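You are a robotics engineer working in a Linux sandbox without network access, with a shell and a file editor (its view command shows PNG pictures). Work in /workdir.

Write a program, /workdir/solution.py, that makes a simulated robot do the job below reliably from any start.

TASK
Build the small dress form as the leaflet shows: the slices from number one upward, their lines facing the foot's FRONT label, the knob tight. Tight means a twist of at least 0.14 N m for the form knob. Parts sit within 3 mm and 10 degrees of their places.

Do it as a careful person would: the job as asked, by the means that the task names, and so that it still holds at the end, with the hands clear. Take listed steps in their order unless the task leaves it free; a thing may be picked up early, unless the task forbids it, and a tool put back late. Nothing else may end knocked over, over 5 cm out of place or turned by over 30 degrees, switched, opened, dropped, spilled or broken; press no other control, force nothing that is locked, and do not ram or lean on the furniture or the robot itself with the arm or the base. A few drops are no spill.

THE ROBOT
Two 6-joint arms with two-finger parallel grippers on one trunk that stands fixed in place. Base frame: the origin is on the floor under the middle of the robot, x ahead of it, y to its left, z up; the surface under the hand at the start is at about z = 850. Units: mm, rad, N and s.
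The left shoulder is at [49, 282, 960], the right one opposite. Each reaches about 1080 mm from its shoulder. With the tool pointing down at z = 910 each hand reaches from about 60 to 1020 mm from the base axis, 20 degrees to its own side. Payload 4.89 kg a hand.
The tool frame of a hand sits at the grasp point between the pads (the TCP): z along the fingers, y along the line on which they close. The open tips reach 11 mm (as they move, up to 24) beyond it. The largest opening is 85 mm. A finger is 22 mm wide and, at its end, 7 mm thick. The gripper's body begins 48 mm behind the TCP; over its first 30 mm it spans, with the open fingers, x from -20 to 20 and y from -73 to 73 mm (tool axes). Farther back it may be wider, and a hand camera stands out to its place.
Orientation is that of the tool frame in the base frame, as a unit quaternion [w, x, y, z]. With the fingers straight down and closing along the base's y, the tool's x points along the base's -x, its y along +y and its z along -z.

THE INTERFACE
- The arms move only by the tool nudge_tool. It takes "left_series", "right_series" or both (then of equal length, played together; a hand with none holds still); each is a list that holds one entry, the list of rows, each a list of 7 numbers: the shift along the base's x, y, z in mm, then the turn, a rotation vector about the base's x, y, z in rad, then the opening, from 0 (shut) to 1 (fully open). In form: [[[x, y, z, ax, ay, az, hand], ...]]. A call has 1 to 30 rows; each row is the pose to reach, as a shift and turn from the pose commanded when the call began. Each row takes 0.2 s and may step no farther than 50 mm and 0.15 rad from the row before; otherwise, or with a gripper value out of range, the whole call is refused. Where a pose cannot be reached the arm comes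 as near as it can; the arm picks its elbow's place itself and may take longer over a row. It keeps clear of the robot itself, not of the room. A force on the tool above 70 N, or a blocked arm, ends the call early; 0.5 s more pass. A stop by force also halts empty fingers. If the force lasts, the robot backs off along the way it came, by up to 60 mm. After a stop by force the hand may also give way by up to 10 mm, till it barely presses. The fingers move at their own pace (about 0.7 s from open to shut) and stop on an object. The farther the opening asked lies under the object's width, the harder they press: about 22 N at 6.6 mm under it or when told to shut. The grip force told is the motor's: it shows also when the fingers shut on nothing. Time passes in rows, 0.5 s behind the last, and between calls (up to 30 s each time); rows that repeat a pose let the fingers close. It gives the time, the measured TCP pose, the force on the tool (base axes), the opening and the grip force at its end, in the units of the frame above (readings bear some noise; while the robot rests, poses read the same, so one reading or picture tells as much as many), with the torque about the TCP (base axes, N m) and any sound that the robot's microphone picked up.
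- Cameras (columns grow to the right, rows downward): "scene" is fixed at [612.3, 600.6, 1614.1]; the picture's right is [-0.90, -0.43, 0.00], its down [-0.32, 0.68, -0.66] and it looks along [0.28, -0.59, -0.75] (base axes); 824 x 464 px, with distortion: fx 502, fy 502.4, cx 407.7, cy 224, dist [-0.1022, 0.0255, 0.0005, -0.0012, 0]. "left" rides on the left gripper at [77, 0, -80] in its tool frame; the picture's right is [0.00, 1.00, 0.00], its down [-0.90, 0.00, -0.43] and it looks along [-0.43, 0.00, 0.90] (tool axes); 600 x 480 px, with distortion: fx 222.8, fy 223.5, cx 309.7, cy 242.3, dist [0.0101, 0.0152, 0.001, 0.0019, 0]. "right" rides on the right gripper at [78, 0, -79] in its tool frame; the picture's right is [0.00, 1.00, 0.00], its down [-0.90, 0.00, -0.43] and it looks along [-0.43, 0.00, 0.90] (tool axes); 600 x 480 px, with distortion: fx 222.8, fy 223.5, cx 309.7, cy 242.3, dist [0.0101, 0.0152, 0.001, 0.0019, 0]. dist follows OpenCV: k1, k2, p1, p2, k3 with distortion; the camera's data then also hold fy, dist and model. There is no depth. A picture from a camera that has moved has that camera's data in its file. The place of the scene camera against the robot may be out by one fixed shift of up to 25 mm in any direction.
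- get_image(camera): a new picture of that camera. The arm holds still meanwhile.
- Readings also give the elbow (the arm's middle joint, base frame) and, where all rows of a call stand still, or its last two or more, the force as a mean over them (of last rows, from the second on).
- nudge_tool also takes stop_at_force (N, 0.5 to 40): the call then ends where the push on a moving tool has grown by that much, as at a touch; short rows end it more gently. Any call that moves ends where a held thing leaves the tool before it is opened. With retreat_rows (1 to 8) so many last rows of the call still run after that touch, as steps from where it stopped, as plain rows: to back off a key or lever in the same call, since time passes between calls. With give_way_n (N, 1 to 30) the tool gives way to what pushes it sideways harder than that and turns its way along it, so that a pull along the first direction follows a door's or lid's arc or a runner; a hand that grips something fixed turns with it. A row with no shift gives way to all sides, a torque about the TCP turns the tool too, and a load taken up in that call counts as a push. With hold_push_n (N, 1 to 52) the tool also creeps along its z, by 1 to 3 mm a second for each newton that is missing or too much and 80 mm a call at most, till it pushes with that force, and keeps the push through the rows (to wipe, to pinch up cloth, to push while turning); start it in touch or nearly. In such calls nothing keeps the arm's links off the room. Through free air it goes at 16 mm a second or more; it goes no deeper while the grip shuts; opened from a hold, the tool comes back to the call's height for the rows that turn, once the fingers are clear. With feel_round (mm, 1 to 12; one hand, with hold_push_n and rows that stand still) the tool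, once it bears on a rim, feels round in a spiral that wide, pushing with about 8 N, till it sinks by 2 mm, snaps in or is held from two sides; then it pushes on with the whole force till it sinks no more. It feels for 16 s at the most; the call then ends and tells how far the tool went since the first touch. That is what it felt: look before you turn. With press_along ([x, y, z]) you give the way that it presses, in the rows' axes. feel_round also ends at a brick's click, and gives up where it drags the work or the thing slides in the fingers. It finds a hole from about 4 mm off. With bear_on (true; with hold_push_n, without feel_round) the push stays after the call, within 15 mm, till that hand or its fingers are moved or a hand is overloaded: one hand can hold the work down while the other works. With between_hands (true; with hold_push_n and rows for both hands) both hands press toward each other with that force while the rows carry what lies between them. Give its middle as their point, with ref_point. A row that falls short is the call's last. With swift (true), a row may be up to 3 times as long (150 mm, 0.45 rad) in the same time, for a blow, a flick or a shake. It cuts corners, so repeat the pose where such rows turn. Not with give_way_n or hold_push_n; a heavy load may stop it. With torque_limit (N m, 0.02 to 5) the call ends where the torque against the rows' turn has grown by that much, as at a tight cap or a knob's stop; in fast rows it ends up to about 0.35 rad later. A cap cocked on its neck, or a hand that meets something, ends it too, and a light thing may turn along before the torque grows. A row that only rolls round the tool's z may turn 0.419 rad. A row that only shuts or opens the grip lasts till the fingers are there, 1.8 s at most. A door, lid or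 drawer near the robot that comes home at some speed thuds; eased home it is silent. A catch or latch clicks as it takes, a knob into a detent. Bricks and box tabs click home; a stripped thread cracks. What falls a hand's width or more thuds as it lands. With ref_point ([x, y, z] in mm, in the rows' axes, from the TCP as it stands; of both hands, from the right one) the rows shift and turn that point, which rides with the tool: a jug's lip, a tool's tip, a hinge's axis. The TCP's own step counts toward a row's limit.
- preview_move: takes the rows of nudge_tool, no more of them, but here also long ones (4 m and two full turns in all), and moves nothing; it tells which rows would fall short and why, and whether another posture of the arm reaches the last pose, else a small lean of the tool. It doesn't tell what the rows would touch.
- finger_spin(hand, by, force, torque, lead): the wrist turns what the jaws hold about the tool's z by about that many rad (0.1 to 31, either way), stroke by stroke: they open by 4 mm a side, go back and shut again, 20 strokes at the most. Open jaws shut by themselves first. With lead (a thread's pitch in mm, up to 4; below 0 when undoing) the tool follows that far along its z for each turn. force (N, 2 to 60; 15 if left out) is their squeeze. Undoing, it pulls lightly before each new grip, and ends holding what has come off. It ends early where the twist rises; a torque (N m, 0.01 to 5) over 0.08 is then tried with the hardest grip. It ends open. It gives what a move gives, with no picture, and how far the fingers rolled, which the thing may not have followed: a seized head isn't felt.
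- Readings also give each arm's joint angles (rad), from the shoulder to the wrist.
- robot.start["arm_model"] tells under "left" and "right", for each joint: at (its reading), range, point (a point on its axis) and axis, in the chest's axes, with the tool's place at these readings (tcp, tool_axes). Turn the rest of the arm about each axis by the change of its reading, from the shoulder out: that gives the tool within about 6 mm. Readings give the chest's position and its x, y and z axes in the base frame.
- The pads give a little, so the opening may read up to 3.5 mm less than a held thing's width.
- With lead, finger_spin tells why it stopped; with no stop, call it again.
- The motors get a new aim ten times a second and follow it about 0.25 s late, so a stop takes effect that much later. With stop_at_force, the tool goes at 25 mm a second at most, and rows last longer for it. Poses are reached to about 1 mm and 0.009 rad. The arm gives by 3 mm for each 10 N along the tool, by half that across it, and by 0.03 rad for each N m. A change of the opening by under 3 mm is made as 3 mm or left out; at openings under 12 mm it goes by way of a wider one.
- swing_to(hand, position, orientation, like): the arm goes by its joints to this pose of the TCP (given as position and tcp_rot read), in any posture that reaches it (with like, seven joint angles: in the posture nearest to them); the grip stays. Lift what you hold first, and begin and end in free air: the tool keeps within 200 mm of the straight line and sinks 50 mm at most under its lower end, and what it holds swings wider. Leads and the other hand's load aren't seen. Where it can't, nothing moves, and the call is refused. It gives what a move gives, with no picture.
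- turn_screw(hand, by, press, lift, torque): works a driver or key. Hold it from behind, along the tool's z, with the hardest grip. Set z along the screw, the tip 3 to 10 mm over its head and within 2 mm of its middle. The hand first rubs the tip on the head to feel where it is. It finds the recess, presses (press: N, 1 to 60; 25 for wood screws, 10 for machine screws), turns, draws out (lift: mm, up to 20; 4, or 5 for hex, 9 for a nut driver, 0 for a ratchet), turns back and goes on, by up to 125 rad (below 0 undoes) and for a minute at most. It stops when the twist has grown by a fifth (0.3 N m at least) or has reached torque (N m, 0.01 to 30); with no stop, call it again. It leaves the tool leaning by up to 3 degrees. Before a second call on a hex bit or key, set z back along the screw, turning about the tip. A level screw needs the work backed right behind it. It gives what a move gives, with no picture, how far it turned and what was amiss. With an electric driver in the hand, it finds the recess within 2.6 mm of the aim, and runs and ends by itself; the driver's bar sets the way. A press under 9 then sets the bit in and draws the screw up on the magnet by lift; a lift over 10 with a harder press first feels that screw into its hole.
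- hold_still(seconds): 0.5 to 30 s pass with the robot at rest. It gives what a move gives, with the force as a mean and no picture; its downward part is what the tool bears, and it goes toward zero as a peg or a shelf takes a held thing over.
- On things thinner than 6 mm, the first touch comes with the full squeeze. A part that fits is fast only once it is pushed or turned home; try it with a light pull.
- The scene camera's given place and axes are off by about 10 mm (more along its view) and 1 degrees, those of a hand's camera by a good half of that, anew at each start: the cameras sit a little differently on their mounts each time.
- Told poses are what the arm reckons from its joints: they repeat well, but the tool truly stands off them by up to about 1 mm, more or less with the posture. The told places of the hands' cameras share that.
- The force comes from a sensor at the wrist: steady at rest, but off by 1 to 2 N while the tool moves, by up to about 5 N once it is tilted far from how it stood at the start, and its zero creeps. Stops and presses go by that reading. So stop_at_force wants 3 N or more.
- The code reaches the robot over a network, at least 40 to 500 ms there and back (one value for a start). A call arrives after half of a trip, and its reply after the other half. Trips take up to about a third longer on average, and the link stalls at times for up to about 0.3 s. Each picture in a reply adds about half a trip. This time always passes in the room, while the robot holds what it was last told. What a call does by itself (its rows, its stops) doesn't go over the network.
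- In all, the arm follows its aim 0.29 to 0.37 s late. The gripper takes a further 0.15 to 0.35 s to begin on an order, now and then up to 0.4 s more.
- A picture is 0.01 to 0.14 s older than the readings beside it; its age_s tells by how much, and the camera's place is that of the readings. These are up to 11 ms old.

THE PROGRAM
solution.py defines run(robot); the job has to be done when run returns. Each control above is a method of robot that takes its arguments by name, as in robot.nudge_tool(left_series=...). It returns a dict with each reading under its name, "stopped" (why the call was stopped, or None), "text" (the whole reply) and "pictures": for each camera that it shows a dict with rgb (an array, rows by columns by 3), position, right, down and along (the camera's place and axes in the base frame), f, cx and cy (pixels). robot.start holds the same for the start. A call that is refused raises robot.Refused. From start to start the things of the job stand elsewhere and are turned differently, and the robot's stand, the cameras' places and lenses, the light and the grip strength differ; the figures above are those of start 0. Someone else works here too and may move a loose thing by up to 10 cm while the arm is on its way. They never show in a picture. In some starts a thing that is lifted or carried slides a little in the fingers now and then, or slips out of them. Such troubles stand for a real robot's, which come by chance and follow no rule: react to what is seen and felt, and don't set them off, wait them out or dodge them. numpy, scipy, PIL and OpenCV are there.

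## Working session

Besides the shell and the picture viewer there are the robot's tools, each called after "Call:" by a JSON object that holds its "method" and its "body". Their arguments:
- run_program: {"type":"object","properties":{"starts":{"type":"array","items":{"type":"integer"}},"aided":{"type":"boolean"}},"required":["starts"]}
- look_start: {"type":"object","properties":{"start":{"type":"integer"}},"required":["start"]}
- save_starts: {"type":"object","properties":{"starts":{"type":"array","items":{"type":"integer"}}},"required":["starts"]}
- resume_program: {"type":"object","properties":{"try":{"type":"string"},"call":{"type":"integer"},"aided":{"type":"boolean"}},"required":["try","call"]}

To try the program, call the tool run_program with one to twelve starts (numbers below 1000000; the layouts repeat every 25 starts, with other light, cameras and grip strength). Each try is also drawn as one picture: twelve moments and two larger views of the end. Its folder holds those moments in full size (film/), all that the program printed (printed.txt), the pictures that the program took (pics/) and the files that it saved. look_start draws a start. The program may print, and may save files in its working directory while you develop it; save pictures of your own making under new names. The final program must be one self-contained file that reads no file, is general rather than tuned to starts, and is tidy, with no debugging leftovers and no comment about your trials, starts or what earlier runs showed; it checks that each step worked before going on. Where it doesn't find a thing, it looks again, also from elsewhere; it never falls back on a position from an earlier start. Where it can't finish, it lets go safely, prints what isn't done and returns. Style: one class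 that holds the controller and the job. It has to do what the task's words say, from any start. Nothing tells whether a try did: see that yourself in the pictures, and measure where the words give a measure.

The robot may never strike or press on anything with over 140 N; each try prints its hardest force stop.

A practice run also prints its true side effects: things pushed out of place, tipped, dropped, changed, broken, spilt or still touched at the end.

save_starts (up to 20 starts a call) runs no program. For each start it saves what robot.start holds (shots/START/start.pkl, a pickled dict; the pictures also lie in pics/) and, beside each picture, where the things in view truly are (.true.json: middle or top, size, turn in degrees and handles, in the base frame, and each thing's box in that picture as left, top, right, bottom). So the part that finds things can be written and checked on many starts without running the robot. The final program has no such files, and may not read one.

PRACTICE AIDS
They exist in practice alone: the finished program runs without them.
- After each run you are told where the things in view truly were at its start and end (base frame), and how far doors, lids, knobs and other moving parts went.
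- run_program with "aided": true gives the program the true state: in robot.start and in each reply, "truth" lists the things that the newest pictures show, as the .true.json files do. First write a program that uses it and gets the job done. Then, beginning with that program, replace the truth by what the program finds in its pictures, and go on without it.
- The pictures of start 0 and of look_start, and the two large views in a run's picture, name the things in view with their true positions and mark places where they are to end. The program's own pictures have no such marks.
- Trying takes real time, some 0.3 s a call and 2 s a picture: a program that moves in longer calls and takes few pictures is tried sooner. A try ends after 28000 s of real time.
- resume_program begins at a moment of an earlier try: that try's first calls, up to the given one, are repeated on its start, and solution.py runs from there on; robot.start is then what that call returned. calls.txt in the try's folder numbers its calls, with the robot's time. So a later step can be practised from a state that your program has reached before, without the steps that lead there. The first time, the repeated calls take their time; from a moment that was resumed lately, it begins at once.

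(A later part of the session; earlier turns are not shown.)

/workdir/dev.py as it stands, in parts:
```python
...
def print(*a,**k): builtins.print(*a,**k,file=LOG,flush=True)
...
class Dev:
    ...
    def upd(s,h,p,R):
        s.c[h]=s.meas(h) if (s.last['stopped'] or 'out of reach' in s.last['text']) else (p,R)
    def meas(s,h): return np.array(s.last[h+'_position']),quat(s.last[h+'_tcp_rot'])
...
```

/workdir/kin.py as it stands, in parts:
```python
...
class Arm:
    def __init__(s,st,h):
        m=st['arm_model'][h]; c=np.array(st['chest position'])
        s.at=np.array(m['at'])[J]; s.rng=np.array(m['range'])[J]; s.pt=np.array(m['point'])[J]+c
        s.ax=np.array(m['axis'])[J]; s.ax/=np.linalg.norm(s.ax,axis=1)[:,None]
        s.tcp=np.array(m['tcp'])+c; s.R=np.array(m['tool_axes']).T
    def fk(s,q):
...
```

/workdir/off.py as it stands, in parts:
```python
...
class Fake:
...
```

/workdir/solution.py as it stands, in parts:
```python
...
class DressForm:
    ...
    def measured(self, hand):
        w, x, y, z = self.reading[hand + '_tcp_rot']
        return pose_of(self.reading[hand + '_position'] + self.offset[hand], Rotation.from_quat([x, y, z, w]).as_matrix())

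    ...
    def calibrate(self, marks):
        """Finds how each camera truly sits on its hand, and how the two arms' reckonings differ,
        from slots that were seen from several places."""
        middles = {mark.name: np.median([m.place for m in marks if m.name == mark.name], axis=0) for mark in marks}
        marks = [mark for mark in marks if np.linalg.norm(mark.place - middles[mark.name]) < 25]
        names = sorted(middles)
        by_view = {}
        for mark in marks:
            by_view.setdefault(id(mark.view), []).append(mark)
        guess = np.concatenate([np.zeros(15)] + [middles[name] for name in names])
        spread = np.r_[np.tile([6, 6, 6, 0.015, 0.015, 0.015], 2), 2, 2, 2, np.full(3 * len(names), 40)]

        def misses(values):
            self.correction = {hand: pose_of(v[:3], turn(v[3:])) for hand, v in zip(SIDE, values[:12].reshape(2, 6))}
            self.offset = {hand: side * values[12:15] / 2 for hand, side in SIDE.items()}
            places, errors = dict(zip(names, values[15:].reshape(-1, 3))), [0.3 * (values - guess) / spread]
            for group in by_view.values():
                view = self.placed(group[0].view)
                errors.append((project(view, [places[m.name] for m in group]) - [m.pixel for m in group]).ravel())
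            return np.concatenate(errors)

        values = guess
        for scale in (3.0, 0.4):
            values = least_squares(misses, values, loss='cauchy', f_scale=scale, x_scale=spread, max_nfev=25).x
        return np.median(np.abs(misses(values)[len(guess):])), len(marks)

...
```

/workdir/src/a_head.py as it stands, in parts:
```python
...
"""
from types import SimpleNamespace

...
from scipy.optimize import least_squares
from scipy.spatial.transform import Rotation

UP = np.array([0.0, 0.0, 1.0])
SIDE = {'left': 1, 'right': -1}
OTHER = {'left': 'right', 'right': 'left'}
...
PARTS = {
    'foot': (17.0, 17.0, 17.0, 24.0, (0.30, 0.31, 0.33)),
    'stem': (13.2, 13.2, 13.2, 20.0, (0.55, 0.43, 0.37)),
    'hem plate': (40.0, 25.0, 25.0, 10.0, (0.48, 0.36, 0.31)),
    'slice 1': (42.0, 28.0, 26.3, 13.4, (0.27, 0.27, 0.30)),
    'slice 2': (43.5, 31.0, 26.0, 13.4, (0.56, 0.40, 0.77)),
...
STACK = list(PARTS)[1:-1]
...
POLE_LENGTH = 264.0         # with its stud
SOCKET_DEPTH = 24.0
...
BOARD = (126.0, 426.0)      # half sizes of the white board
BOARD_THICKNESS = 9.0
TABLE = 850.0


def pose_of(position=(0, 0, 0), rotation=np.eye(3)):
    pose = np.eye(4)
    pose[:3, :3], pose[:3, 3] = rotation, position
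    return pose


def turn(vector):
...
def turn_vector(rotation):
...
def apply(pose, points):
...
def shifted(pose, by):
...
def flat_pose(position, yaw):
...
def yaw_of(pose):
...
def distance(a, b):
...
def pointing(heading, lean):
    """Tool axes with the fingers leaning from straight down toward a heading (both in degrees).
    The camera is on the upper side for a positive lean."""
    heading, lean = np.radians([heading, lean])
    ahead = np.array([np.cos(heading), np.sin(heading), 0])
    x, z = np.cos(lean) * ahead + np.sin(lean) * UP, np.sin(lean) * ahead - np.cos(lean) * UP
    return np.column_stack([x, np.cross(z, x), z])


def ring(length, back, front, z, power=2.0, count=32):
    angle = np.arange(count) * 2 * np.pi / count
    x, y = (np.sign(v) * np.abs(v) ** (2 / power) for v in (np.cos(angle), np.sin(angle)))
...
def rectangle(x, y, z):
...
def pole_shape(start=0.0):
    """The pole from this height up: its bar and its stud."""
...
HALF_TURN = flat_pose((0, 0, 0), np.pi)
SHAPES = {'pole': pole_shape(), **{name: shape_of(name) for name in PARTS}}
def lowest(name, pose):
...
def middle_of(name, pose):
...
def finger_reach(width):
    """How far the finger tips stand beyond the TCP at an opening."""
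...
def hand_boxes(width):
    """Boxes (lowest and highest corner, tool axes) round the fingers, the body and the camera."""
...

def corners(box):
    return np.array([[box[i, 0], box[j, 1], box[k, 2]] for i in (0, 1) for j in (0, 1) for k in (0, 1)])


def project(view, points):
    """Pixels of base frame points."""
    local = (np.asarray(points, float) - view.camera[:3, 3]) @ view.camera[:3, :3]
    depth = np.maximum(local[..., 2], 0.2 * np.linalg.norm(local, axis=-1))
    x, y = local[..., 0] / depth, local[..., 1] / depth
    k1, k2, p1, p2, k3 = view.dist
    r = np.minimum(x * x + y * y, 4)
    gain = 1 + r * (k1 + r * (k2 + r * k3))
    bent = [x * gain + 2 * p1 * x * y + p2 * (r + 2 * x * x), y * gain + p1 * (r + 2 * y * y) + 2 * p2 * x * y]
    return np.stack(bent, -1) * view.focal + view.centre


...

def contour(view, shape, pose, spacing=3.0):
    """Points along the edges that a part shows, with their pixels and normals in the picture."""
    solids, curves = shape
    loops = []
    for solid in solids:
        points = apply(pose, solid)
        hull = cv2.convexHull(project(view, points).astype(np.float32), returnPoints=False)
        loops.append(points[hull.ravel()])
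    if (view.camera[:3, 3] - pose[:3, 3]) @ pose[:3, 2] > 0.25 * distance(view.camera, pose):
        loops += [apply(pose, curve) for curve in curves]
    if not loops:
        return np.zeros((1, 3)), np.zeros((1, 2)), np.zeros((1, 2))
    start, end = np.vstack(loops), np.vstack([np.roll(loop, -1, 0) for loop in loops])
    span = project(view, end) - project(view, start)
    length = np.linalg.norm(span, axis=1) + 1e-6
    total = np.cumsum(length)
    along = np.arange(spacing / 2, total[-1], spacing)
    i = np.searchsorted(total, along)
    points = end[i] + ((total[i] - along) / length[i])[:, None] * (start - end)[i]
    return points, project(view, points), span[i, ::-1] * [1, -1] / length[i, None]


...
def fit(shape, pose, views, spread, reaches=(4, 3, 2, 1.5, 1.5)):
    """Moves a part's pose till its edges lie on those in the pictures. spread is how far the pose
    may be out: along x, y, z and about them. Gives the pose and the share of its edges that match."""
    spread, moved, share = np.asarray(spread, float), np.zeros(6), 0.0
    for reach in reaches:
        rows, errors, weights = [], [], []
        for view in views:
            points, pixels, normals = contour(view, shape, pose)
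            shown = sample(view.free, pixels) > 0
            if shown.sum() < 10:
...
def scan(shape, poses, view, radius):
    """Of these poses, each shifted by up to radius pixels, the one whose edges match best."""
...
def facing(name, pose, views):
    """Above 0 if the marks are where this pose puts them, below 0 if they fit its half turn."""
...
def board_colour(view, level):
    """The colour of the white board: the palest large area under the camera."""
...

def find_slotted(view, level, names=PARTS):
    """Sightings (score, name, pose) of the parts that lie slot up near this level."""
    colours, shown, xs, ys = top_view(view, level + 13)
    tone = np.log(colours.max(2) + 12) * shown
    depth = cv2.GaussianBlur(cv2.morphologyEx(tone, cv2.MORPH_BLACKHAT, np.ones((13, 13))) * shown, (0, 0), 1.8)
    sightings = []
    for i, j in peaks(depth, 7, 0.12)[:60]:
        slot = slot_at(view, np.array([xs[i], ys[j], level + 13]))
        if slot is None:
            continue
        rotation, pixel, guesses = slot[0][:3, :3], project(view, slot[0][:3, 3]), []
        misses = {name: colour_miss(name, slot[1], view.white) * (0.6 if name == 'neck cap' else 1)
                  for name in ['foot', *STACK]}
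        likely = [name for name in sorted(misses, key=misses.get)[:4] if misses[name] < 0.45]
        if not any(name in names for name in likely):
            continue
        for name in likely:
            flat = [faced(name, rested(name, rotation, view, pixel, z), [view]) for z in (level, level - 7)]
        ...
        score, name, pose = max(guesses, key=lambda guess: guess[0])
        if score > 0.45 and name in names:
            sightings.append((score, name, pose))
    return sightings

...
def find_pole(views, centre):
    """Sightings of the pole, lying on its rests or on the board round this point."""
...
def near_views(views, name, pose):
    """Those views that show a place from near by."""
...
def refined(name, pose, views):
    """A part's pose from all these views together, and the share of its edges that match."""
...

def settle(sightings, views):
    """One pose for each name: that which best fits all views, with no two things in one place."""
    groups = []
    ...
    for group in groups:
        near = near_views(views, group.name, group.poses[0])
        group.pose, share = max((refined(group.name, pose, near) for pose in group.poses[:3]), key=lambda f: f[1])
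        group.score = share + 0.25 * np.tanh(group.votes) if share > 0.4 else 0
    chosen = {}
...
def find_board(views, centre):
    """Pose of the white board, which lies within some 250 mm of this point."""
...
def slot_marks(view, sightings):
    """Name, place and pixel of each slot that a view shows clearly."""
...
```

View /workdir/pics/a.png

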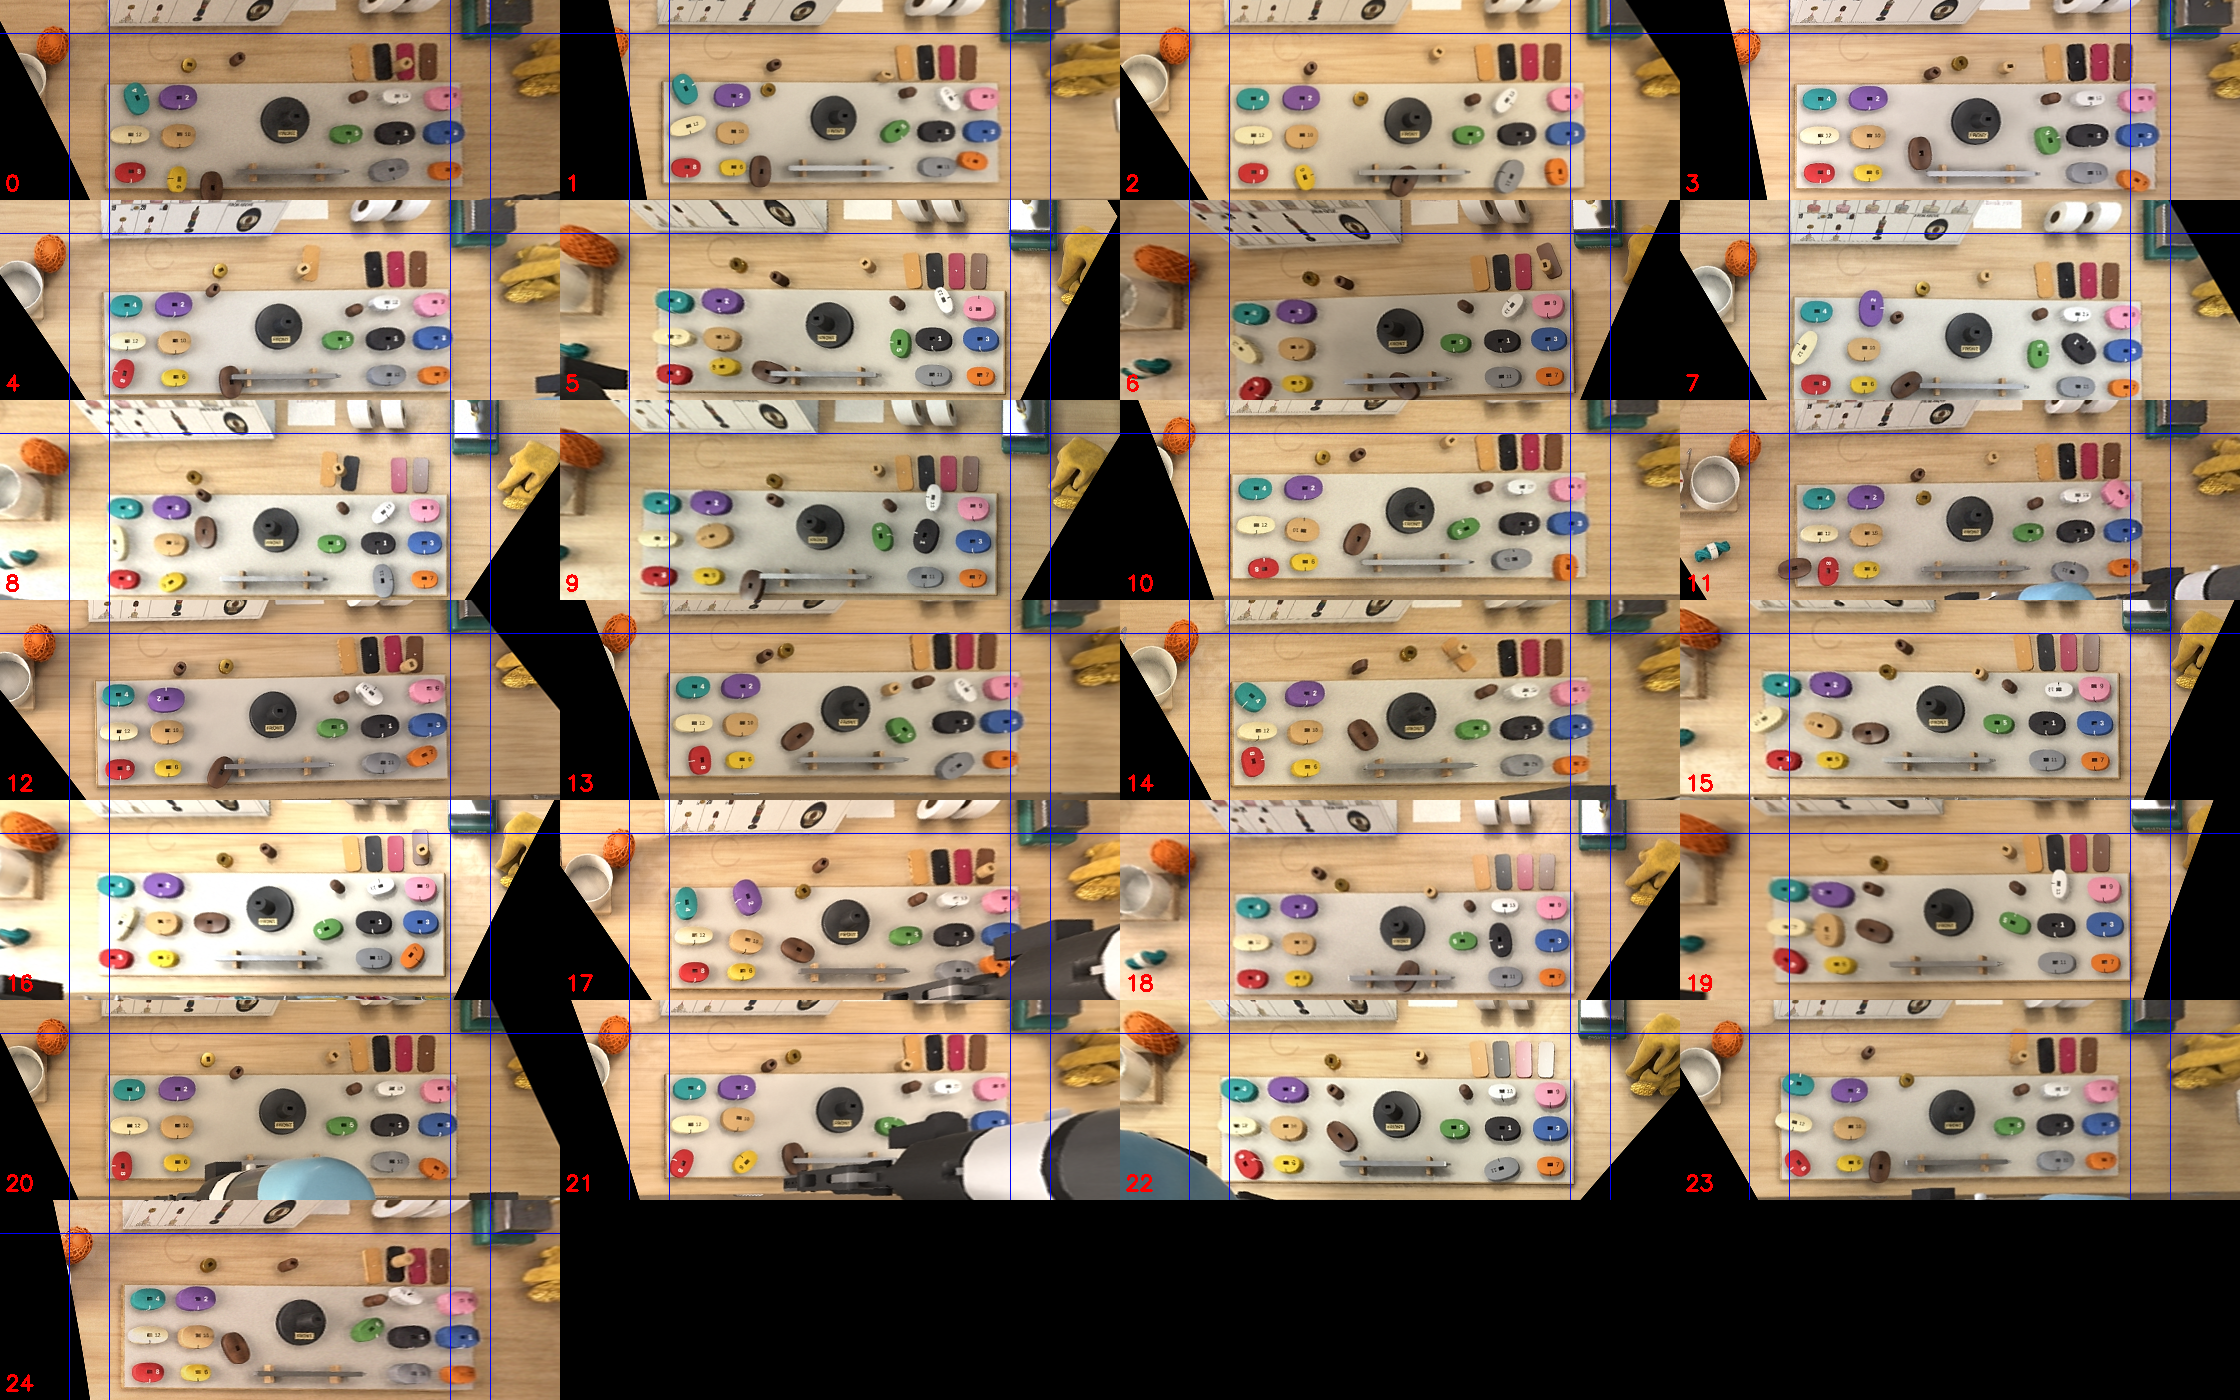

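```bash
cd /workdir && python3 - <<'E'
s=open('src/a_head.py').read()

# targeted search
s=s.replace('''def find_slotted(view, level, names=PARTS):
    """Sightings (score, name, pose) of the parts that lie slot up near this level."""''','''def find_slotted(view, level, wanted=None):
    """Sightings (score, name, pose) of the parts that lie slot up near this level, or of one wanted part."""''')
s=s.replace('''        likely = [name for name in sorted(misses, key=misses.get)[:4] if misses[name] < 0.45]
        if not any(name in names for name in likely):
            continue
''','''        likely = sorted((name for name in misses if misses[name] < 0.45), key=lambda name: (name != wanted, misses[name]))[:4]
        if not likely or wanted not in (None, likely[0]):
            continue
''')
s=s.replace("        if score > 0.45 and name in names:\n","        if score > 0.45 and wanted in (None, name):\n")
s=s.replace('''def settle(sightings, views):
    """One pose for each name: that which best fits all views, with no two things in one place."""''','''def best_refined(name, guesses, views):
    """The best refined pose from these guesses; a poor match is tried leaning every way."""
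    pose, share = max((refined(name, guess, views) for guess in guesses), key=lambda result: result[1])
    if share < 0.7 and name != 'foot':
        leaning = [pose_of(pose[:3, 3], turn(0.25 * axis) @ pose[:3, :3]) for axis in ring(1, 1, 1, 0, count=6)]
        return max([(pose, share + 0.02)] + [refined(name, guess, views) for guess in leaning], key=lambda result: result[1])
    return pose, share


def settle(sightings, views):
    """One pose for each name: that which best fits all views, with no two things in one place."""''')
s=s.replace('''        near = near_views(views, group.name, group.poses[0])
        group.pose, share = max((refined(group.name, pose, near) for pose in group.poses[:3]), key=lambda f: f[1])
''','''        group.pose, share = best_refined(group.name, group.poses[:3], near_views(views, group.name, group.poses[0]))
''')

a=s.index('def project(view, points):')
s=s[:a]+'''def between(start, end, step, angle=0.12):
    """Evenly spaced poses from just after start up to end."""
    shift, rotation = end[:3, 3] - start[:3, 3], turn_vector(end[:3, :3] @ start[:3, :3].T)
    count = int(max(np.linalg.norm(shift) / step, np.linalg.norm(rotation) / angle)) + 1
    return [pose_of(start[:3, 3] + share * shift, turn(share * rotation) @ start[:3, :3])
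            for share in np.arange(1, count + 1) / count]


def filled(solids):
    """Points all through some convex solids."""
    clouds = []
    for solid in solids:
        axes = [np.linspace(low + 0.1, high - 0.1, int((high - low) / 7) + 2) for low, high in zip(solid.min(0), solid.max(0))]
        grid, planes = np.stack(np.meshgrid(*axes), -1).reshape(-1, 3), ConvexHull(solid).equations
        rims = [solid + (solid.mean(0) - solid) * UP * share for share in (0, 1)]
        clouds += rims + [grid[(grid @ planes[:, :3].T + planes[:, 3]).max(1) < 0]]
    return np.vstack(clouds)


CLOUDS = {name: filled(shape[0]) for name, shape in SHAPES.items()}


def box_gap(points, boxes):
    """The least distance between some points and some boxes, up to 30 mm."""
    points = points[((points > boxes[:, 0].min(0) - 30) & (points < boxes[:, 1].max(0) + 30)).all(1)]
    outside = np.maximum(np.maximum(boxes[:, None, 0] - points, points - boxes[:, None, 1]), 0)
    return np.sqrt((outside ** 2).sum(2).min(initial=900))


def grips_for(name, pose):
    """Ways to take a part as it lies: the tool's pose in the part's frame, and the width that it holds."""
    axis = np.abs(pose[2, :3]).argmax()
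    rolls = name == 'pole' or PARTS[name][0] == PARTS[name][1]
    up, along = np.eye(3)[axis] * np.sign(pose[2, axis]), np.eye(3)[2 if rolls and axis != 2 else int(axis == 0)]
    lying = np.column_stack([along, np.cross(up, along), up])
    points = np.vstack(SHAPES[name][0]) @ lying
    low, high = points.min(0), points.max(0)
    width, middle = high[1] - low[1], (low + high) / 2
    pad = np.array([(x, 0, finger_reach(width) - z) for x in range(-11, 12, 2) for z in range(0, 36, 2)], float)
    if name == 'pole':
        ways = [(180, lean, gap, slide) for gap in (-7, -1) for slide in (-5, -30, 20) for lean in (30, 40)]
    else:
        gaps = (5.0,) if name in ('stem', 'neck') else (2.5,)
        headings = range(0, 360, 15) if rolls and axis == 2 else (0, 180)
        ways = [(heading, lean, gap, 0) for heading in headings for lean in LEANS for gap in gaps]
    grips = []
    for heading, lean, gap, slide in ways:
        rotation = pointing(heading, lean)
        face = pad @ rotation.T
        lift = low[2] + gap - face[:, 2].min()
        touch = face[(face[:, 2] + lift > low[2]) & (face[:, 2] + lift < min(high[2], low[2] + 18))].mean(0)
        position = (middle[0] - touch[0] + slide, middle[1] - touch[1], lift)
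        grips.append(SimpleNamespace(name=name, pose=pose_of(rotation=lying) @ pose_of(position, rotation), width=width, lean=lean))
    return grips if width < 74 else []


'''+s[a:]
s=s.replace("from scipy.spatial.transform import Rotation\n","from scipy.spatial import ConvexHull\nfrom scipy.spatial.transform import Rotation\n")
s=s.replace("TABLE = 850.0\n","TABLE = 850.0\nLEANS = (55, 60, 48, 40, 25, 0, -25, -35, -42)   # of the fingers from straight down, in degrees\n")
open('src/a_head.py','w').write(s)
E
cat > src/b_class.py <<'E'

class DressForm:
    """Controls both arms and does the job. Whatever goes wrong raises a RuntimeError."""

    def __init__(self, robot):
        self.robot, self.reading = robot, robot.start
        self.correction = {hand: np.eye(4) for hand in SIDE}    # the true camera in the told camera's frame
        self.offset = {hand: np.zeros(3) for hand in SIDE}      # brings the two arms' reckonings together
        self.mount = {hand: np.linalg.inv(self.measured(hand)) @ self.told_camera(robot.start['pictures'][hand])
                      for hand in SIDE}
        self.shoulder = {hand: np.add(robot.start['arm_model'][hand]['point'][0], robot.start['chest position'])
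                         for hand in SIDE}
        self.aim = {hand: self.measured(hand) for hand in SIDE}
        self.opening = {hand: 85.0 for hand in SIDE}
        self.grip = {hand: None for hand in SIDE}
        self.board = pose_of((800, 0, TABLE + BOARD_THICKNESS))
        self.things, self.built = {}, []                        # poses by name; names of what is on the foot
        self.fixtures, self.obstacles = np.zeros((0, 3)), np.zeros((0, 3))

    # Moving

    def measured(self, hand):
        w, x, y, z = self.reading[hand + '_tcp_rot']
        return pose_of(self.reading[hand + '_position'] + self.offset[hand], Rotation.from_quat([x, y, z, w]).as_matrix())

    def play(self, hand, poses, **guards):
        """Takes a hand through these poses in one call; tells whether it stopped short."""
        start = self.aim[hand]
        rows = [[*(pose[:3, 3] - start[:3, 3]), *turn_vector(pose[:3, :3] @ start[:3, :3].T), self.opening[hand] / 85]
                for pose in poses]
        self.reading = self.robot.nudge_tool(**{hand + '_series': [np.round(rows, 4).tolist()]}, **guards)
        short = bool(self.reading['stopped']) or 'out of reach' in self.reading['text']
        self.aim[hand] = self.measured(hand) if short else poses[-1]
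        if self.grip[hand] and 'the held thing' in (self.reading['stopped'] or ''):
            self.lose(hand)
        return short

    def move(self, hand, goal, step=40.0, **guards):
        """A straight move; tells whether it stopped short."""
        poses = between(self.aim[hand], goal, step) + [goal] * 2
        return any(self.play(hand, poses[first:first + 30], **guards) for first in range(0, len(poses), 30))

    def rise(self, hand, by, **guards):
        return self.move(hand, shifted(self.aim[hand], by * UP), **guards)

    def open_to(self, hand, width):
        self.opening[hand] = min(width, 85.0)
        self.play(hand, [self.aim[hand]] * 3)

    def travel(self, hand, goal):
        """Takes a hand to a pose by a free way, the other hand having gone aside."""
        if distance(self.aim[OTHER[hand]], self.rest(OTHER[hand])) > 30 and not self.grip[OTHER[hand]]:
            self.go(OTHER[hand], self.rest(OTHER[hand]))
        self.go(hand, goal)

    def go(self, hand, goal):
        for pose in self.route(hand, goal):
            if self.move(hand, pose):
                raise RuntimeError(f'the {hand} arm was held up')
            error = self.measured(hand) @ np.linalg.inv(pose)
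            self.aim[hand] = pose_of(pose[:3, 3] + 0.3 * (self.measured(hand) - pose)[:3, 3],
                                     turn(0.3 * turn_vector(error[:3, :3])) @ pose[:3, :3])

    def rest(self, hand):
        return pose_of((450, 400 * SIDE[hand], TABLE + 300), pointing(180, 0))

    # Keeping clear

    @property
    def level(self):
        return self.board[2, 3]

    def note(self, poses):
        """Takes in new poses of things (None for one that is gone) and what they stand in the way of."""
        self.things = {name: pose for name, pose in {**self.things, **poses}.items() if pose is not None}
        self.obstacles = np.vstack([self.fixtures] + [apply(pose, CLOUDS[name]) for name, pose in self.things.items()])

    def ground(self, points):
        """The height to keep above: the board, the table round it, and unknown things farther out."""
        x, y, _ = ((points - self.board[:3, 3]) @ self.board[:3, :3]).T
        table = self.level - BOARD_THICKNESS * ((np.abs(x) > BOARD[0] + 2) | (np.abs(y) > BOARD[1] + 2))
        return table + np.maximum(np.clip(4 * (x - BOARD[0] - 115), 0, 400), np.clip(1.2 * (np.abs(y) - BOARD[1] - 60), 0, 150))

    def links(self, hand, tool):
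        """Points along the wrist and the forearm for a tool pose, or None if it is out of reach."""
        axis, side, shoulder = tool[:3, 2], SIDE[hand], self.shoulder[hand]
        wrist = tool[:3, 3] - 242 * axis
        x, y, _ = wrist - shoulder
        if np.hypot(x, y) < 250 or axis[2] > -0.15:
            return None
        heading = np.arctan2(y, x) + side * np.arcsin(134 / np.hypot(x, y))
        ahead, across = np.array([np.cos(heading), np.sin(heading), 0]), np.array([-np.sin(heading), np.cos(heading), 0])
        normal = np.cross(axis, across)
        normal /= np.linalg.norm(normal)
        knuckle = wrist - 100 * normal
        end = knuckle + side * 127 * across
        out, up = (end - shoulder) @ ahead, (end - shoulder)[2]
        span = np.hypot(out, up)
        if not 200 < span < 809 or tool[:3, 0] @ normal > np.cos(0.2):
            return None
        slope = np.arctan2(up, out) - np.arccos((392 ** 2 + span ** 2 - 425 ** 2) / (2 * 392 * span))
        forearm = np.cos(slope) * ahead + np.sin(slope) * UP
        joints = [wrist + 50 * axis, wrist - 20 * axis, knuckle, end, end - 100 * forearm, end - 200 * forearm]
        return np.vstack([joints, (np.array(joints[1:]) + joints[:-1]) / 2])

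    def clearance(self, hand, tool, width, grip=None):
        """How far the arm, the hand and what it holds stay from everything; below 0 if out of reach."""
        links = self.links(hand, tool)
        if links is None:
            return -1.0
        boxes = hand_boxes(width)
        rim = apply(tool, corners(boxes))
        tall = self.obstacles[self.obstacles[:, 2] > links[:, 2].min() - 80]
        gaps = [box_gap((self.obstacles - tool[:3, 3]) @ tool[:3, :3], boxes), (rim[:, 2] - self.ground(rim)).min(),
                cdist(links, tall).min(initial=100) - 55, (links[:, 2] - self.ground(links)).min() - 55]
        if grip:
            pose, points = tool @ np.linalg.inv(grip.pose), CLOUDS[grip.name]
            box = np.array([[points.min(0), points.max(0)]])
            rim = apply(pose, corners(box))
            gaps += [box_gap((self.obstacles - pose[:3, 3]) @ pose[:3, :3], box), (rim[:, 2] - self.ground(rim)).min()]
        return min(gaps)

    def free_way(self, hand, poses):
        """Whether straight moves through these poses keep clear; near its ends a way may pass closer."""
        width = self.grip[hand].width if self.grip[hand] else self.opening[hand]
        gaps = [self.clearance(hand, pose, width, self.grip[hand]) for pose in (poses[0], poses[-1])]
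        for start, end in zip(poses, poses[1:]):
            for pose in between(start, end, 12, 0.1):
                need = min(15, *(max(gap, 0) - 2 + 0.15 * distance(pose, near) for gap, near in zip(gaps, (poses[0], poses[-1]))))
                if self.clearance(hand, pose, width, self.grip[hand]) < max(need, -0.5):
                    return False
        return True

    def route(self, hand, goal):
        """Poses by which a hand gets to a goal: straight, by way of a greater height, or round by its own side."""
        start = self.aim[hand]
        ways = [[]]
        for height in max(start[2, 3], goal[2, 3]) + np.array([0, 50, 110]):
            ways.append([shifted(pose, (height - pose[2, 3]) * UP) for pose in (start, goal) if height - pose[2, 3] > 5])
        for out, height in product((250, 130), (160, 260, 330)):
            hub = apply(self.board, (-130, out * SIDE[hand], height))
            ends = [[shifted(pose, max(0, hub[2] - 60 - pose[2, 3]) * UP)] for pose in (start, goal)]
            for rotations in ([start], [goal], [start, goal], [start, self.rest(hand), goal]):
                turns = [pose_of(hub, pose[:3, :3]) for pose in rotations]
                ways += [turns, ends[0] + turns + ends[1]]
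        if self.clearance(hand, goal, self.opening[hand] if not self.grip[hand] else self.grip[hand].width) > 0:
            for way in ways:
                if self.free_way(hand, [start, *way, goal]):
                    return way + [goal]
        raise RuntimeError(f'the {hand} hand finds no free way')

    # Seeing

    @staticmethod
    def told_camera(picture):
        u, _, v = np.linalg.svd(np.column_stack([picture['right'], picture['down'], picture['along']]))
        return pose_of(picture['position'], u @ v)

    def placed(self, view):
        told = shifted(view.told, self.offset[view.hand])
        view.camera, view.tool = told @ self.correction[view.hand], told @ np.linalg.inv(self.mount[view.hand])
        return view

    def view_of(self, hand, picture, width):
        """A picture with its camera's true place and a mask of what the hand itself doesn't hide."""
        view = self.placed(SimpleNamespace(
            hand=hand, told=self.told_camera(picture), focal=np.array([picture['f'], picture['fy']]),
            centre=np.array([picture['cx'], picture['cy']]) - 0.5, dist=np.array(picture['dist'], float),
            image=cv2.GaussianBlur(picture['rgb'].astype(np.float32), (0, 0), 0.7)))
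        view.free = np.zeros(view.image.shape[:2], np.uint8)
        view.free[4:-4, 4:-4] = 1
        for box in hand_boxes(width)[:7]:
            hide(view, apply(view.tool, corners(box[None])))
        view.white = board_colour(view, self.level)
        return view

    def look(self, hand):
        picture = self.robot.get_image(camera=hand)['pictures'][hand]
        return self.view_of(hand, picture, self.grip[hand].width if self.grip[hand] else self.reading[hand + '_width'])

    def look_from(self, hand, eye, heading, lean):
        """A view with the camera at this place, as a list that is empty if the hand can't get there."""
        rotation = pointing(heading, lean)
        goal = pose_of(eye - rotation @ self.mount[hand][:3, 3], rotation)
        if self.clearance(hand, goal, 85) < 20:
            return []
        if self.opening[hand] < 85:
            self.open_to(hand, 85)
        self.travel(hand, goal)
        return [self.look(hand)]

    def look_round(self, point, away=200, count=3):
        """Views of a point from different sides."""
        hand = 'left' if point[1] > self.board[1, 3] else 'right'
        views, eyes = [], []
        for lean, heading in product((50, 0, 25), (90, 180, 45, 270, 135, 225)):
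            rotation = pointing(-SIDE[hand] * heading, lean)
            eye = point - away * rotation @ self.mount[hand][:3, 2]
            if len(views) < count and all(np.linalg.norm(eye - other) > 0.45 * away for other in eyes):
                views += self.look_from(hand, eye, -SIDE[hand] * heading, lean)
                eyes = [view.camera[:3, 3] for view in views]
        return views

    def sweep(self, plan):
        """Views of the board from both hands; the plan gives x, y and z from its middle, heading and lean."""
        return [view for hand, side in SIDE.items() for x, y, z, heading, lean in plan
                for view in self.look_from(hand, apply(self.board, (x, side * y, z)), -side * heading, lean)]

    def calibrate(self, marks):
        """Finds how each camera truly sits on its hand, and how the two arms' reckonings differ,
        from slots that were seen from several places."""
        middles = {mark.name: np.median([m.place for m in marks if m.name == mark.name], axis=0) for mark in marks}
        marks = [mark for mark in marks if np.linalg.norm(mark.place - middles[mark.name]) < 25]
        if min(sum(mark.view.hand == hand for mark in marks) for hand in SIDE) < 12:
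            raise RuntimeError('too few parts are in sight')
        by_view = {}
        for mark in marks:
            by_view.setdefault(id(mark.view), []).append(mark)
        guess = np.concatenate([np.zeros(15), *middles.values()])
        spread = np.r_[np.tile([6, 6, 6, 0.015, 0.015, 0.015], 2), 2, 2, 2, np.full(3 * len(middles), 40)]

        def misses(values):
            self.correction = {hand: pose_of(v[:3], turn(v[3:])) for hand, v in zip(SIDE, values[:12].reshape(2, 6))}
            self.offset = {hand: side * values[12:15] / 2 for hand, side in SIDE.items()}
            places, errors = dict(zip(middles, values[15:].reshape(-1, 3))), [0.3 * (values - guess) / spread]
            for group in by_view.values():
                view = self.placed(group[0].view)
                errors.append((project(view, [places[m.name] for m in group]) - [m.pixel for m in group]).ravel())
            return np.concatenate(errors)

        values = guess
        for scale in (3.0, 0.4):
            values = least_squares(misses, values, loss='cauchy', f_scale=scale, x_scale=spread, max_nfev=25).x
        misses(values)
        self.aim = {hand: shifted(aim, self.offset[hand]) for hand, aim in self.aim.items()}

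    def survey(self):
        """Finds the board and the parts, and calibrates the cameras on them."""
        views = self.sweep([(-100, 200, 340, 180, -12)])
        self.board = find_board(views, self.board[:3, 3])
        views += self.sweep(SURVEY)
        seen = [(view, view.camera, find_slotted(view, self.level)) for view in views]
        self.calibrate([mark for view, _, sightings in seen for mark in slot_marks(view, sightings)])
        sightings = [(score, name, self.placed(view).camera @ np.linalg.inv(camera) @ pose)
                     for view, camera, found in seen for score, name, pose in found]
        views = [self.placed(view) for view in views]
        self.note(settle(sightings, views))
        level = np.median([lowest(name, pose) for name, pose in self.things.items() if name.startswith('slice')])
        self.board = find_board(views, np.array([*self.board[:2, 3], level]))
        for name in [name for name in SHAPES if name not in self.things]:
            self.recognise(name, views)
        if 'pole' in self.things and lowest('pole', self.things['pole']) > level + 6:
            rests = [np.vstack([rectangle(21, 4, z), rectangle(21, 4, z + 12) ]) for z in (42, 198)]
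            points = apply(self.things['pole'], filled(rests))
            self.fixtures = points - (points[:, 2].max() - level - 13) * UP
        edge = np.arange(-BOARD[1], BOARD[1], 6)
        self.fixtures = np.vstack([self.fixtures] + [apply(self.board, np.column_stack([0 * edge + x, edge, 0 * edge]))
                                                     for x in (-BOARD[0], BOARD[0])])
        self.note({})

    def recognise(self, name, views):
        """Looks for one thing in these views, where no other thing lies; tells whether it is there."""
        if name == 'pole':
            score, _, pose = max(find_pole(views, self.board[:3, 3]), key=lambda sighting: sighting[0])
            self.note({name: pose if score > 0.47 else None})
            return name in self.things
        sightings = [sighting for view in views for find in (find_slotted, find_by_colour)
                     for sighting in find(view, self.level, name)]
        others = [middle_of(other, pose) for other, pose in self.things.items() if other not in (name, 'pole')]
        sightings = [sighting for sighting in sightings
                     if all(np.linalg.norm((middle_of(name, sighting[2]) - other)[:2]) > 20 for other in others)]
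        self.note({name: settle(sightings, views).get(name)})
        return name in self.things

    def find(self, name):
        """Looks for a thing where it last was, then all over the table."""
        last = self.things.get(name)
        if last is not None and self.recognise(name, self.look_round(middle_of(name, last), 240)):
            return
        if not self.recognise(name, self.sweep(SEARCH)):
            raise RuntimeError(f'the {name} is nowhere to be seen')
        self.recognise(name, self.look_round(middle_of(name, self.things[name])))

    # Planning

    def seat(self, name):
        """Where a part belongs on the foot."""
        order = [*STACK, 'knob']
        height = -SOCKET_DEPTH if name == 'pole' else sum(PARTS[part][3] for part in order[:order.index(name) + 1])
        return self.things['foot'] @ pose_of(height * UP)

    def hover(self, name, seat):
        """The pose above its seat from which a part is lowered."""
        return shifted(seat, (SOCKET_DEPTH + 12 if name == 'pole' else self.seat('pole')[2, 3] + POLE_LENGTH + 5 - lowest(name, seat)) * UP)

    def room(self, hand, grip, pose, heights=(0, 12, 28, HOVER)):
        """The least clearance of an open hand that comes down on a part at this pose."""
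        least = 30.0
        for height in heights:
            least = min(least, self.clearance(hand, shifted(pose @ grip.pose, height * UP), grip.width + GAPE))
            if least < 1:
                break
        return least

    def fittings(self, name, pose):
        """Every hand, grip and seat by which a part that lies so can be put on the form, the best first."""
        seats = [self.seat(name)] + [self.seat(name) @ HALF_TURN] * (not name.startswith('slice'))
        ways = []
        for hand, grip, seat in product(SIDE, grips_for(name, pose), seats):
            tool, top = seat @ grip.pose, self.hover(name, seat) @ grip.pose
            heading = np.degrees(np.arctan2(tool[1, 2], tool[0, 2])) * -SIDE[hand]
            if name == 'knob':
                fits = grip.lean < -30 and abs(heading) < 8 and hand == 'right'
            else:
                fits = name == 'pole' or grip.lean >= 48 and 0 < heading < 135
            if fits and self.links(hand, top) is not None and self.links(hand, backed(top)) is not None:
                room = min(self.room(hand, grip, seat, (0, top[2, 3] - tool[2, 3])), 8)
                if room > 1.5:
                    cost = 0 if name == 'pole' else abs(grip.lean - 55) / 5 + abs(heading - 75) / 30
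                    ways.append(SimpleNamespace(hand=hand, grip=grip, goal=seat, cost=cost - room / 2, final=True))
        return sorted(ways, key=lambda way: way.cost)

    def best_way(self, ways, pose):
        """The cheapest of these ways for which there is room to take the part at this pose."""
        rated = []
        for way in ways:
            room = self.room(way.hand, way.grip, pose)
            if room > 1.5:
                across = max(0, -SIDE[way.hand] * ((pose @ way.grip.pose)[1, 3] - self.board[1, 3]))
                rated.append((way.cost - min(room, 6) / 2 + across / 50, way))
        return min(rated, key=lambda entry: entry[0], default=(0, None))[1]

    def plan(self, name):
        """How to take a part to the form, or else to a free spot where it can be taken for that."""
        pose = self.things[name]
        way = self.best_way(self.fittings(name, pose), pose)
        if way:
            return way
        takes = [(self.room(hand, grip, pose), hand, grip) for hand, grip in product(SIDE, grips_for(name, pose))]
        takes = [(hand, grip) for room, hand, grip in sorted(takes, key=lambda take: abs(take[2].lean - 20) / 20 - min(take[0], 6)) if room > 1.5]
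        try:
            self.note({name: None})
            onward = self.fittings(name, np.eye(4))
            for goal in self.spots(name, pose):
                if self.best_way(onward, goal):
                    for hand, grip in takes:
                        if self.room(hand, grip, goal) > 1.5:
                            return SimpleNamespace(hand=hand, grip=grip, goal=goal, final=False)
        finally:
            self.note({name: pose})
        raise RuntimeError(f'the {name} lies where no hand can take it')

    def spots(self, name, pose):
        """Free places on the board for a part, upright; those near it and near the robot first."""
        length, _, _, height = PARTS[name][:4]
        places = [apply(self.board, (x, y, height)) for x in range(-75, 76, 30) for y in range(-360, 361, 40)]
        near = self.obstacles[self.obstacles[:, 2] > self.level + 2, :2]
        places = [place for place in places if cdist([place[:2]], near).min() > length + 14]
        places.sort(key=lambda place: np.linalg.norm(place - pose[:3, 3]) + 2 * place[0])
        return [flat_pose(place, yaw_of(self.things['foot']) + np.radians(swing))
                for swings in ((0,), (30, -30, 60, -60, 90), (120, -120, 180)) for place in places for swing in swings]

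    # Handling

    def lose(self, hand):
        """Notes that what a hand held is now somewhere below it."""
        grip, self.grip[hand] = self.grip[hand], None
        self.lost = self.measured(hand)[:3, 3]
        raise RuntimeError(f'the {grip.name} slipped out of the fingers')

    def pick(self, hand, grip):
        """Takes a part and lifts it; tells whether it was still where it was thought to be."""
        name = grip.name
        self.travel(hand, self.aim[hand]) if False else None
        self.opening[hand] = min(grip.width + GAPE, 85)
        self.travel(hand, shifted(self.things[name] @ grip.pose, HOVER * UP))
        view = self.look(hand)
        pose, share = fit(SHAPES[name], self.things[name], [view], (3, 3, 0.5, 0.005, 0.005, 0.05), (6, 4, 3, 2, 1.5))
        if share < 0.45 or distance(pose, self.things[name]) > 6 or facing(name, pose, [view]) < 0:
            return False
        self.note({name: pose})
        self.move(hand, shifted(pose @ grip.pose, 25 * UP))
        if self.move(hand, pose @ grip.pose, stop_at_force=6):
            if self.aim[hand][2, 3] > (pose @ grip.pose)[2, 3] + 2.5:
                raise RuntimeError(f'the fingers met something beside the {name}')
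            self.rise(hand, 1.5)
        self.open_to(hand, 0)
        if not grip.width - 5.5 < self.reading[hand + '_width'] < grip.width + 3:
            self.open_to(hand, grip.width + GAPE)
            raise RuntimeError(f'the fingers missed the {name}')
        held = np.linalg.inv(self.measured(hand)) @ pose
        held[1, 3] = np.linalg.inv(grip.pose)[1, 3]
        self.grip[hand] = SimpleNamespace(name=name, pose=np.linalg.inv(held), width=grip.width, lean=grip.lean)
        self.note({name: None})
        self.rise(hand, HOVER)
        return True

    def check_load(self, hand, views):
        """Measures how the held part sits in the fingers."""
        grip, tool = self.grip[hand], next(view.tool for view in views if view.hand == hand)
        guess = tool @ np.linalg.inv(grip.pose)
        pose, share = fit(SHAPES[grip.name], guess, views, (3, 3, 1.5, 0.04, 0.04, 0.04), (6, 4, 3, 2, 1.5, 1.5))
        if self.reading[hand + '_width'] < grip.width / 2:
            self.lose(hand)
        if share < 0.4:
            raise RuntimeError(f'the {grip.name} has shifted in the fingers')
        grip.pose = np.linalg.inv(pose) @ tool
        return pose

    def let_go(self, hand, pose):
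        """Opens the fingers on a part that now rests at this pose, and draws the hand back."""
        grip, self.grip[hand] = self.grip[hand], None
        self.open_to(hand, grip.width + GAPE)
        self.note({grip.name: pose})
        self.rise(hand, 4)
        self.move(hand, self.aim[hand] @ pose_of((0, 0, -60)))

    def set_down(self, hand, goal):
        """Puts the held part down on the board."""
        grip = self.grip[hand]
        self.travel(hand, shifted(goal @ grip.pose, HOVER * UP))
        self.check_load(hand, [self.look(hand)])
        self.move(hand, shifted(goal @ grip.pose, 12 * UP))
        self.move(hand, shifted(goal @ grip.pose, -2 * UP), step=2, stop_at_force=4)
        self.grip[hand] = None
        self.open_to(hand, grip.width + GAPE)
        self.note({grip.name: goal})
        self.rise(hand, HOVER)

    def fetch(self, name):
        """Gets a part into a hand in such a way that it can go on the form; gives that way."""
        for _ in range(6):
            if name not in self.things:
                self.find(name)
                continue
            way = self.plan(name)
            if not self.pick(way.hand, way.grip):
                self.find(name)
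            elif way.final:
                return way
            else:
                self.set_down(way.hand, way.goal)
        raise RuntimeError(f'the {name} could not be taken')

    # Building

    def insert_pole(self, way):
        """Stands the pole in the socket, steered by both hands' cameras."""
        hand, grip = way.hand, self.grip[way.hand]
        half = np.linalg.inv(self.seat('pole')) @ way.goal
        self.travel(hand, shifted(self.hover('pole', way.goal) @ grip.pose, 20 * UP))
        rotation = pointing(-SIDE[OTHER[hand]] * 90, 70)
        eye = self.things['foot'][:3, 3] + 30 * UP - 220 * rotation @ self.mount[OTHER[hand]][:3, 2]
        self.opening[OTHER[hand]] = 85
        self.go(OTHER[hand], pose_of(eye - rotation @ self.mount[OTHER[hand]][:3, 3], rotation))
        for _ in range(4):
            views = [self.look(hand), self.look(OTHER[hand])]
            pole = self.check_load(hand, views)
            foot, share = fit(SHAPES['foot'], self.things['foot'], views, (3, 3, 0.3, 0.001, 0.001, 0.01))
            if share < 0.35:
                raise RuntimeError('the foot has moved')
            self.note({'foot': flat_pose(foot[:3, 3], yaw_of(foot))})
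            hover = self.hover('pole', self.seat('pole') @ half)
            self.move(hand, hover @ grip.pose)
            if np.linalg.norm((pole - hover)[:2, 3]) < 1.5 and distance(pole, hover) < 3:
                break
        seat = self.seat('pole') @ half
        self.move(hand, shifted(seat @ grip.pose, -3 * UP), step=3, stop_at_force=8)
        if self.measured(hand)[2, 3] > (seat @ grip.pose)[2, 3] + 4:
            raise RuntimeError('the pole did not go into the socket')
        self.let_go(hand, seat)

    def check_top(self, views):
        """Measures where the top of the pole is; it has some play in its socket."""
        top = self.things['pole'] @ pose_of(POLE_LENGTH * UP)
        last = self.built[-1]
        height = 0 if last == 'pole' else self.seat(last)[2, 3] - self.seat('pole')[2, 3]
        solids, curves = pole_shape(max(height, 170))
        if height > 190:
            solids, curves = (own + [points + height * UP for points in part] for own, part in zip((solids, curves), SHAPES[last]))
        shape = [[points - POLE_LENGTH * UP for points in group] for group in (solids, curves)]
        top = pose_of(top[:3, 3], self.things['foot'][:3, :3])
        top = scan(shape, [top], views[0], 9)
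        top, share = fit(shape, top, views, (3, 3, 0.2 * len(views) ** 3, 0.01, 0.01, 0.02), (2, 2, 1.5, 1.5))
        bottom = self.seat('pole')
        self.note({'pole': pose_of(top[:3, 3] - POLE_LENGTH * top[:3, 2], top[:3, :3])})
        return top[:3, 3], share

    def thread(self, way):
        """Puts the held part over the pole and lowers it to its seat."""
        hand, grip, name, seat = way.hand, self.grip[way.hand], way.grip.name, way.goal
        hover = self.hover(name, seat)
        for feel in ((0, 0), (0, 0), (1.5, 0), (-1.5, 0), (0, 1.5), (0, -1.5)):
            self.travel(hand, backed(hover @ grip.pose))
            view = self.look(hand)
            hide(view, apply(self.check_load(hand, [view]), CLOUDS[name]))
            top, share = self.check_top([view])
            entry = shifted(hover, (*(top[:2] - hover[:2, 3]), 0)) @ pose_of((*feel, 0))
            self.move(hand, backed(entry @ grip.pose, PARTS[name][0] + 12))
            if not self.move(hand, entry @ grip.pose, stop_at_force=4):
                if not self.rise(hand, -22, step=3, stop_at_force=6):
                    break
                self.move(hand, entry @ grip.pose)
            self.move(hand, backed(self.aim[hand]))
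        else:
            raise RuntimeError(f'the {name} would not go over the pole')
        if self.aim[hand][2, 3] > (seat @ grip.pose)[2, 3] + 6:
            self.move(hand, shifted(seat @ grip.pose, 5 * UP), stop_at_force=15)
        self.move(hand, shifted(seat @ grip.pose, -2.5 * UP), step=1.5, stop_at_force=5)
        if self.measured(hand)[2, 3] > (seat @ grip.pose)[2, 3] + 3:
            raise RuntimeError(f'the {name} sticks on the pole')
        self.let_go(hand, seat)

    def add(self, name):
        way = self.fetch(name)
        if name == 'pole':
            self.insert_pole(way)
        else:
            self.thread(way)
        self.built.append(name)

    def build(self):
        self.survey()
        for name in ['pole', *STACK]:
            self.add(name)
        for hand in SIDE:
            self.go(hand, self.rest(hand))


def run(robot):
    DressForm(robot).build()
E
python3 - <<'E'
s=open('/workdir/src/a_head.py').read()
s=s.replace('''def corners(box):
    return np.array([[box[i, 0], box[j, 1], box[k, 2]] for i in (0, 1) for j in (0, 1) for k in (0, 1)])
''','''def corners(boxes):
    return np.where(np.array(list(product((0, 1), repeat=3)))[:, None], boxes[:, 1], boxes[:, 0]).reshape(-1, 3)


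def backed(tool, by=100.0):
    """A tool pose drawn back level from where its fingers point."""
    return shifted(tool, np.append(-by * tool[:2, 2] / np.linalg.norm(tool[:2, 2]), 0))
''')
s=s.replace('''def contour(view''','''def hide(view, points):
    """Masks what lies behind the hull of these points."""
    hull = cv2.convexHull(project(view, points).round().astype(np.int32))
    cv2.fillConvexPoly(view.free, hull, 0)
    cv2.polylines(view.free, [hull], True, 0, 4)


def contour(view''',1)
s=s.replace("from types import","from itertools import product\nfrom types import")
s=s.replace("from scipy.spatial.transform","from scipy.spatial.distance import cdist\nfrom scipy.spatial.transform")
s=s.replace("in degrees\n","""in degrees
GAPE = 16.0                 # how much wider than a part the fingers open
HOVER = 55.0                # the height above a part from which the hand comes down

# Camera places on each hand's side of the board: x, y and z from its middle, heading and lean.
SURVEY = [(-55, 200, 250, 180, -15), (-15, 400, 220, 90, 55), (-5, 260, 180, 90, 25), (15, 120, 200, 90, 55),
          (55, 230, 180, 60, 40), (-25, 260, 200, 130, 0), (-75, 280, 180, 180, 0), (-25, 220, 210, -110, 0)]
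SEARCH = [(-150, 160, 330, 180, 0), (-40, 420, 280, 90, 45), (-60, 400, 300, 180, -10), (20, 170, 300, 180, -15),
          (90, 250, 280, 90, 40)]
""",1)
open('/workdir/src/a_head.py','w').write(s)
E
cat > mk.sh <<'E'
#!/bin/bash
# mk.sh [extra files]: assemble solution.py
cd /workdir; cat src/a_head.py src/b_class.py "$@" > solution.py
E
chmod +x mk.sh; ./mk.sh
cat > t12.py <<'E'
from off import *
from kin import Arm
st=start(0); d=DressForm(Fake(st)); rng=np.random.default_rng(0)
for h in SIDE:
    A=Arm(st,h); bad=0; n=0; worst=0
    for k in range(3000):
        q=A.at+rng.uniform(-1,1,6)*[0.8,0.8,1.3,1.3,1.2,3.2]
        p,R,P,ax=A.fk(q); 
        if R[2,2]>-0.2 or p[0]<400 or q[2]<0.03: continue
        L=d.links(h,pose_of(p,R)); ok=((q>A.rng[:,0])&(q<A.rng[:,1])).all()
        if L is not None:
            n+=1; bad+=not ok; f=(L[3]-L[4])/100; worst=max(worst,np.linalg.norm(L[3]-P[3]),np.linalg.norm(L[3]-392*f-P[2]))
        elif ok and q[2]>0.35 and abs(q[5])<2.9: print('rejected',q.round(2))
    print(h,n,bad,worst)
E
python3 t12.py | tail
```

```text
rejected [-0.03 -0.04  0.43  1.04  1.92 -1.14]
rejected [-0.6  -0.54  1.46  1.82  0.38 -2.25]
rejected [-0.02 -0.34  1.11  1.94  1.4   0.21]
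rejected [-0.43 -0.15  0.67  1.73  1.66 -2.6 ]
rejected [-0.25 -0.33  1.03  1.58  1.09 -2.39]
rejected [-0.09 -0.09  0.61  1.55  2.33 -1.83]
rejected [-0.4   0.4   2.68  2.83  0.43  1.05]
rejected [-0.7  -0.27  0.9   1.69  1.37 -2.26]
rejected [-0.6   0.01  0.42  1.59  0.99  0.75]
right 1101 0 0.326215669550536
```

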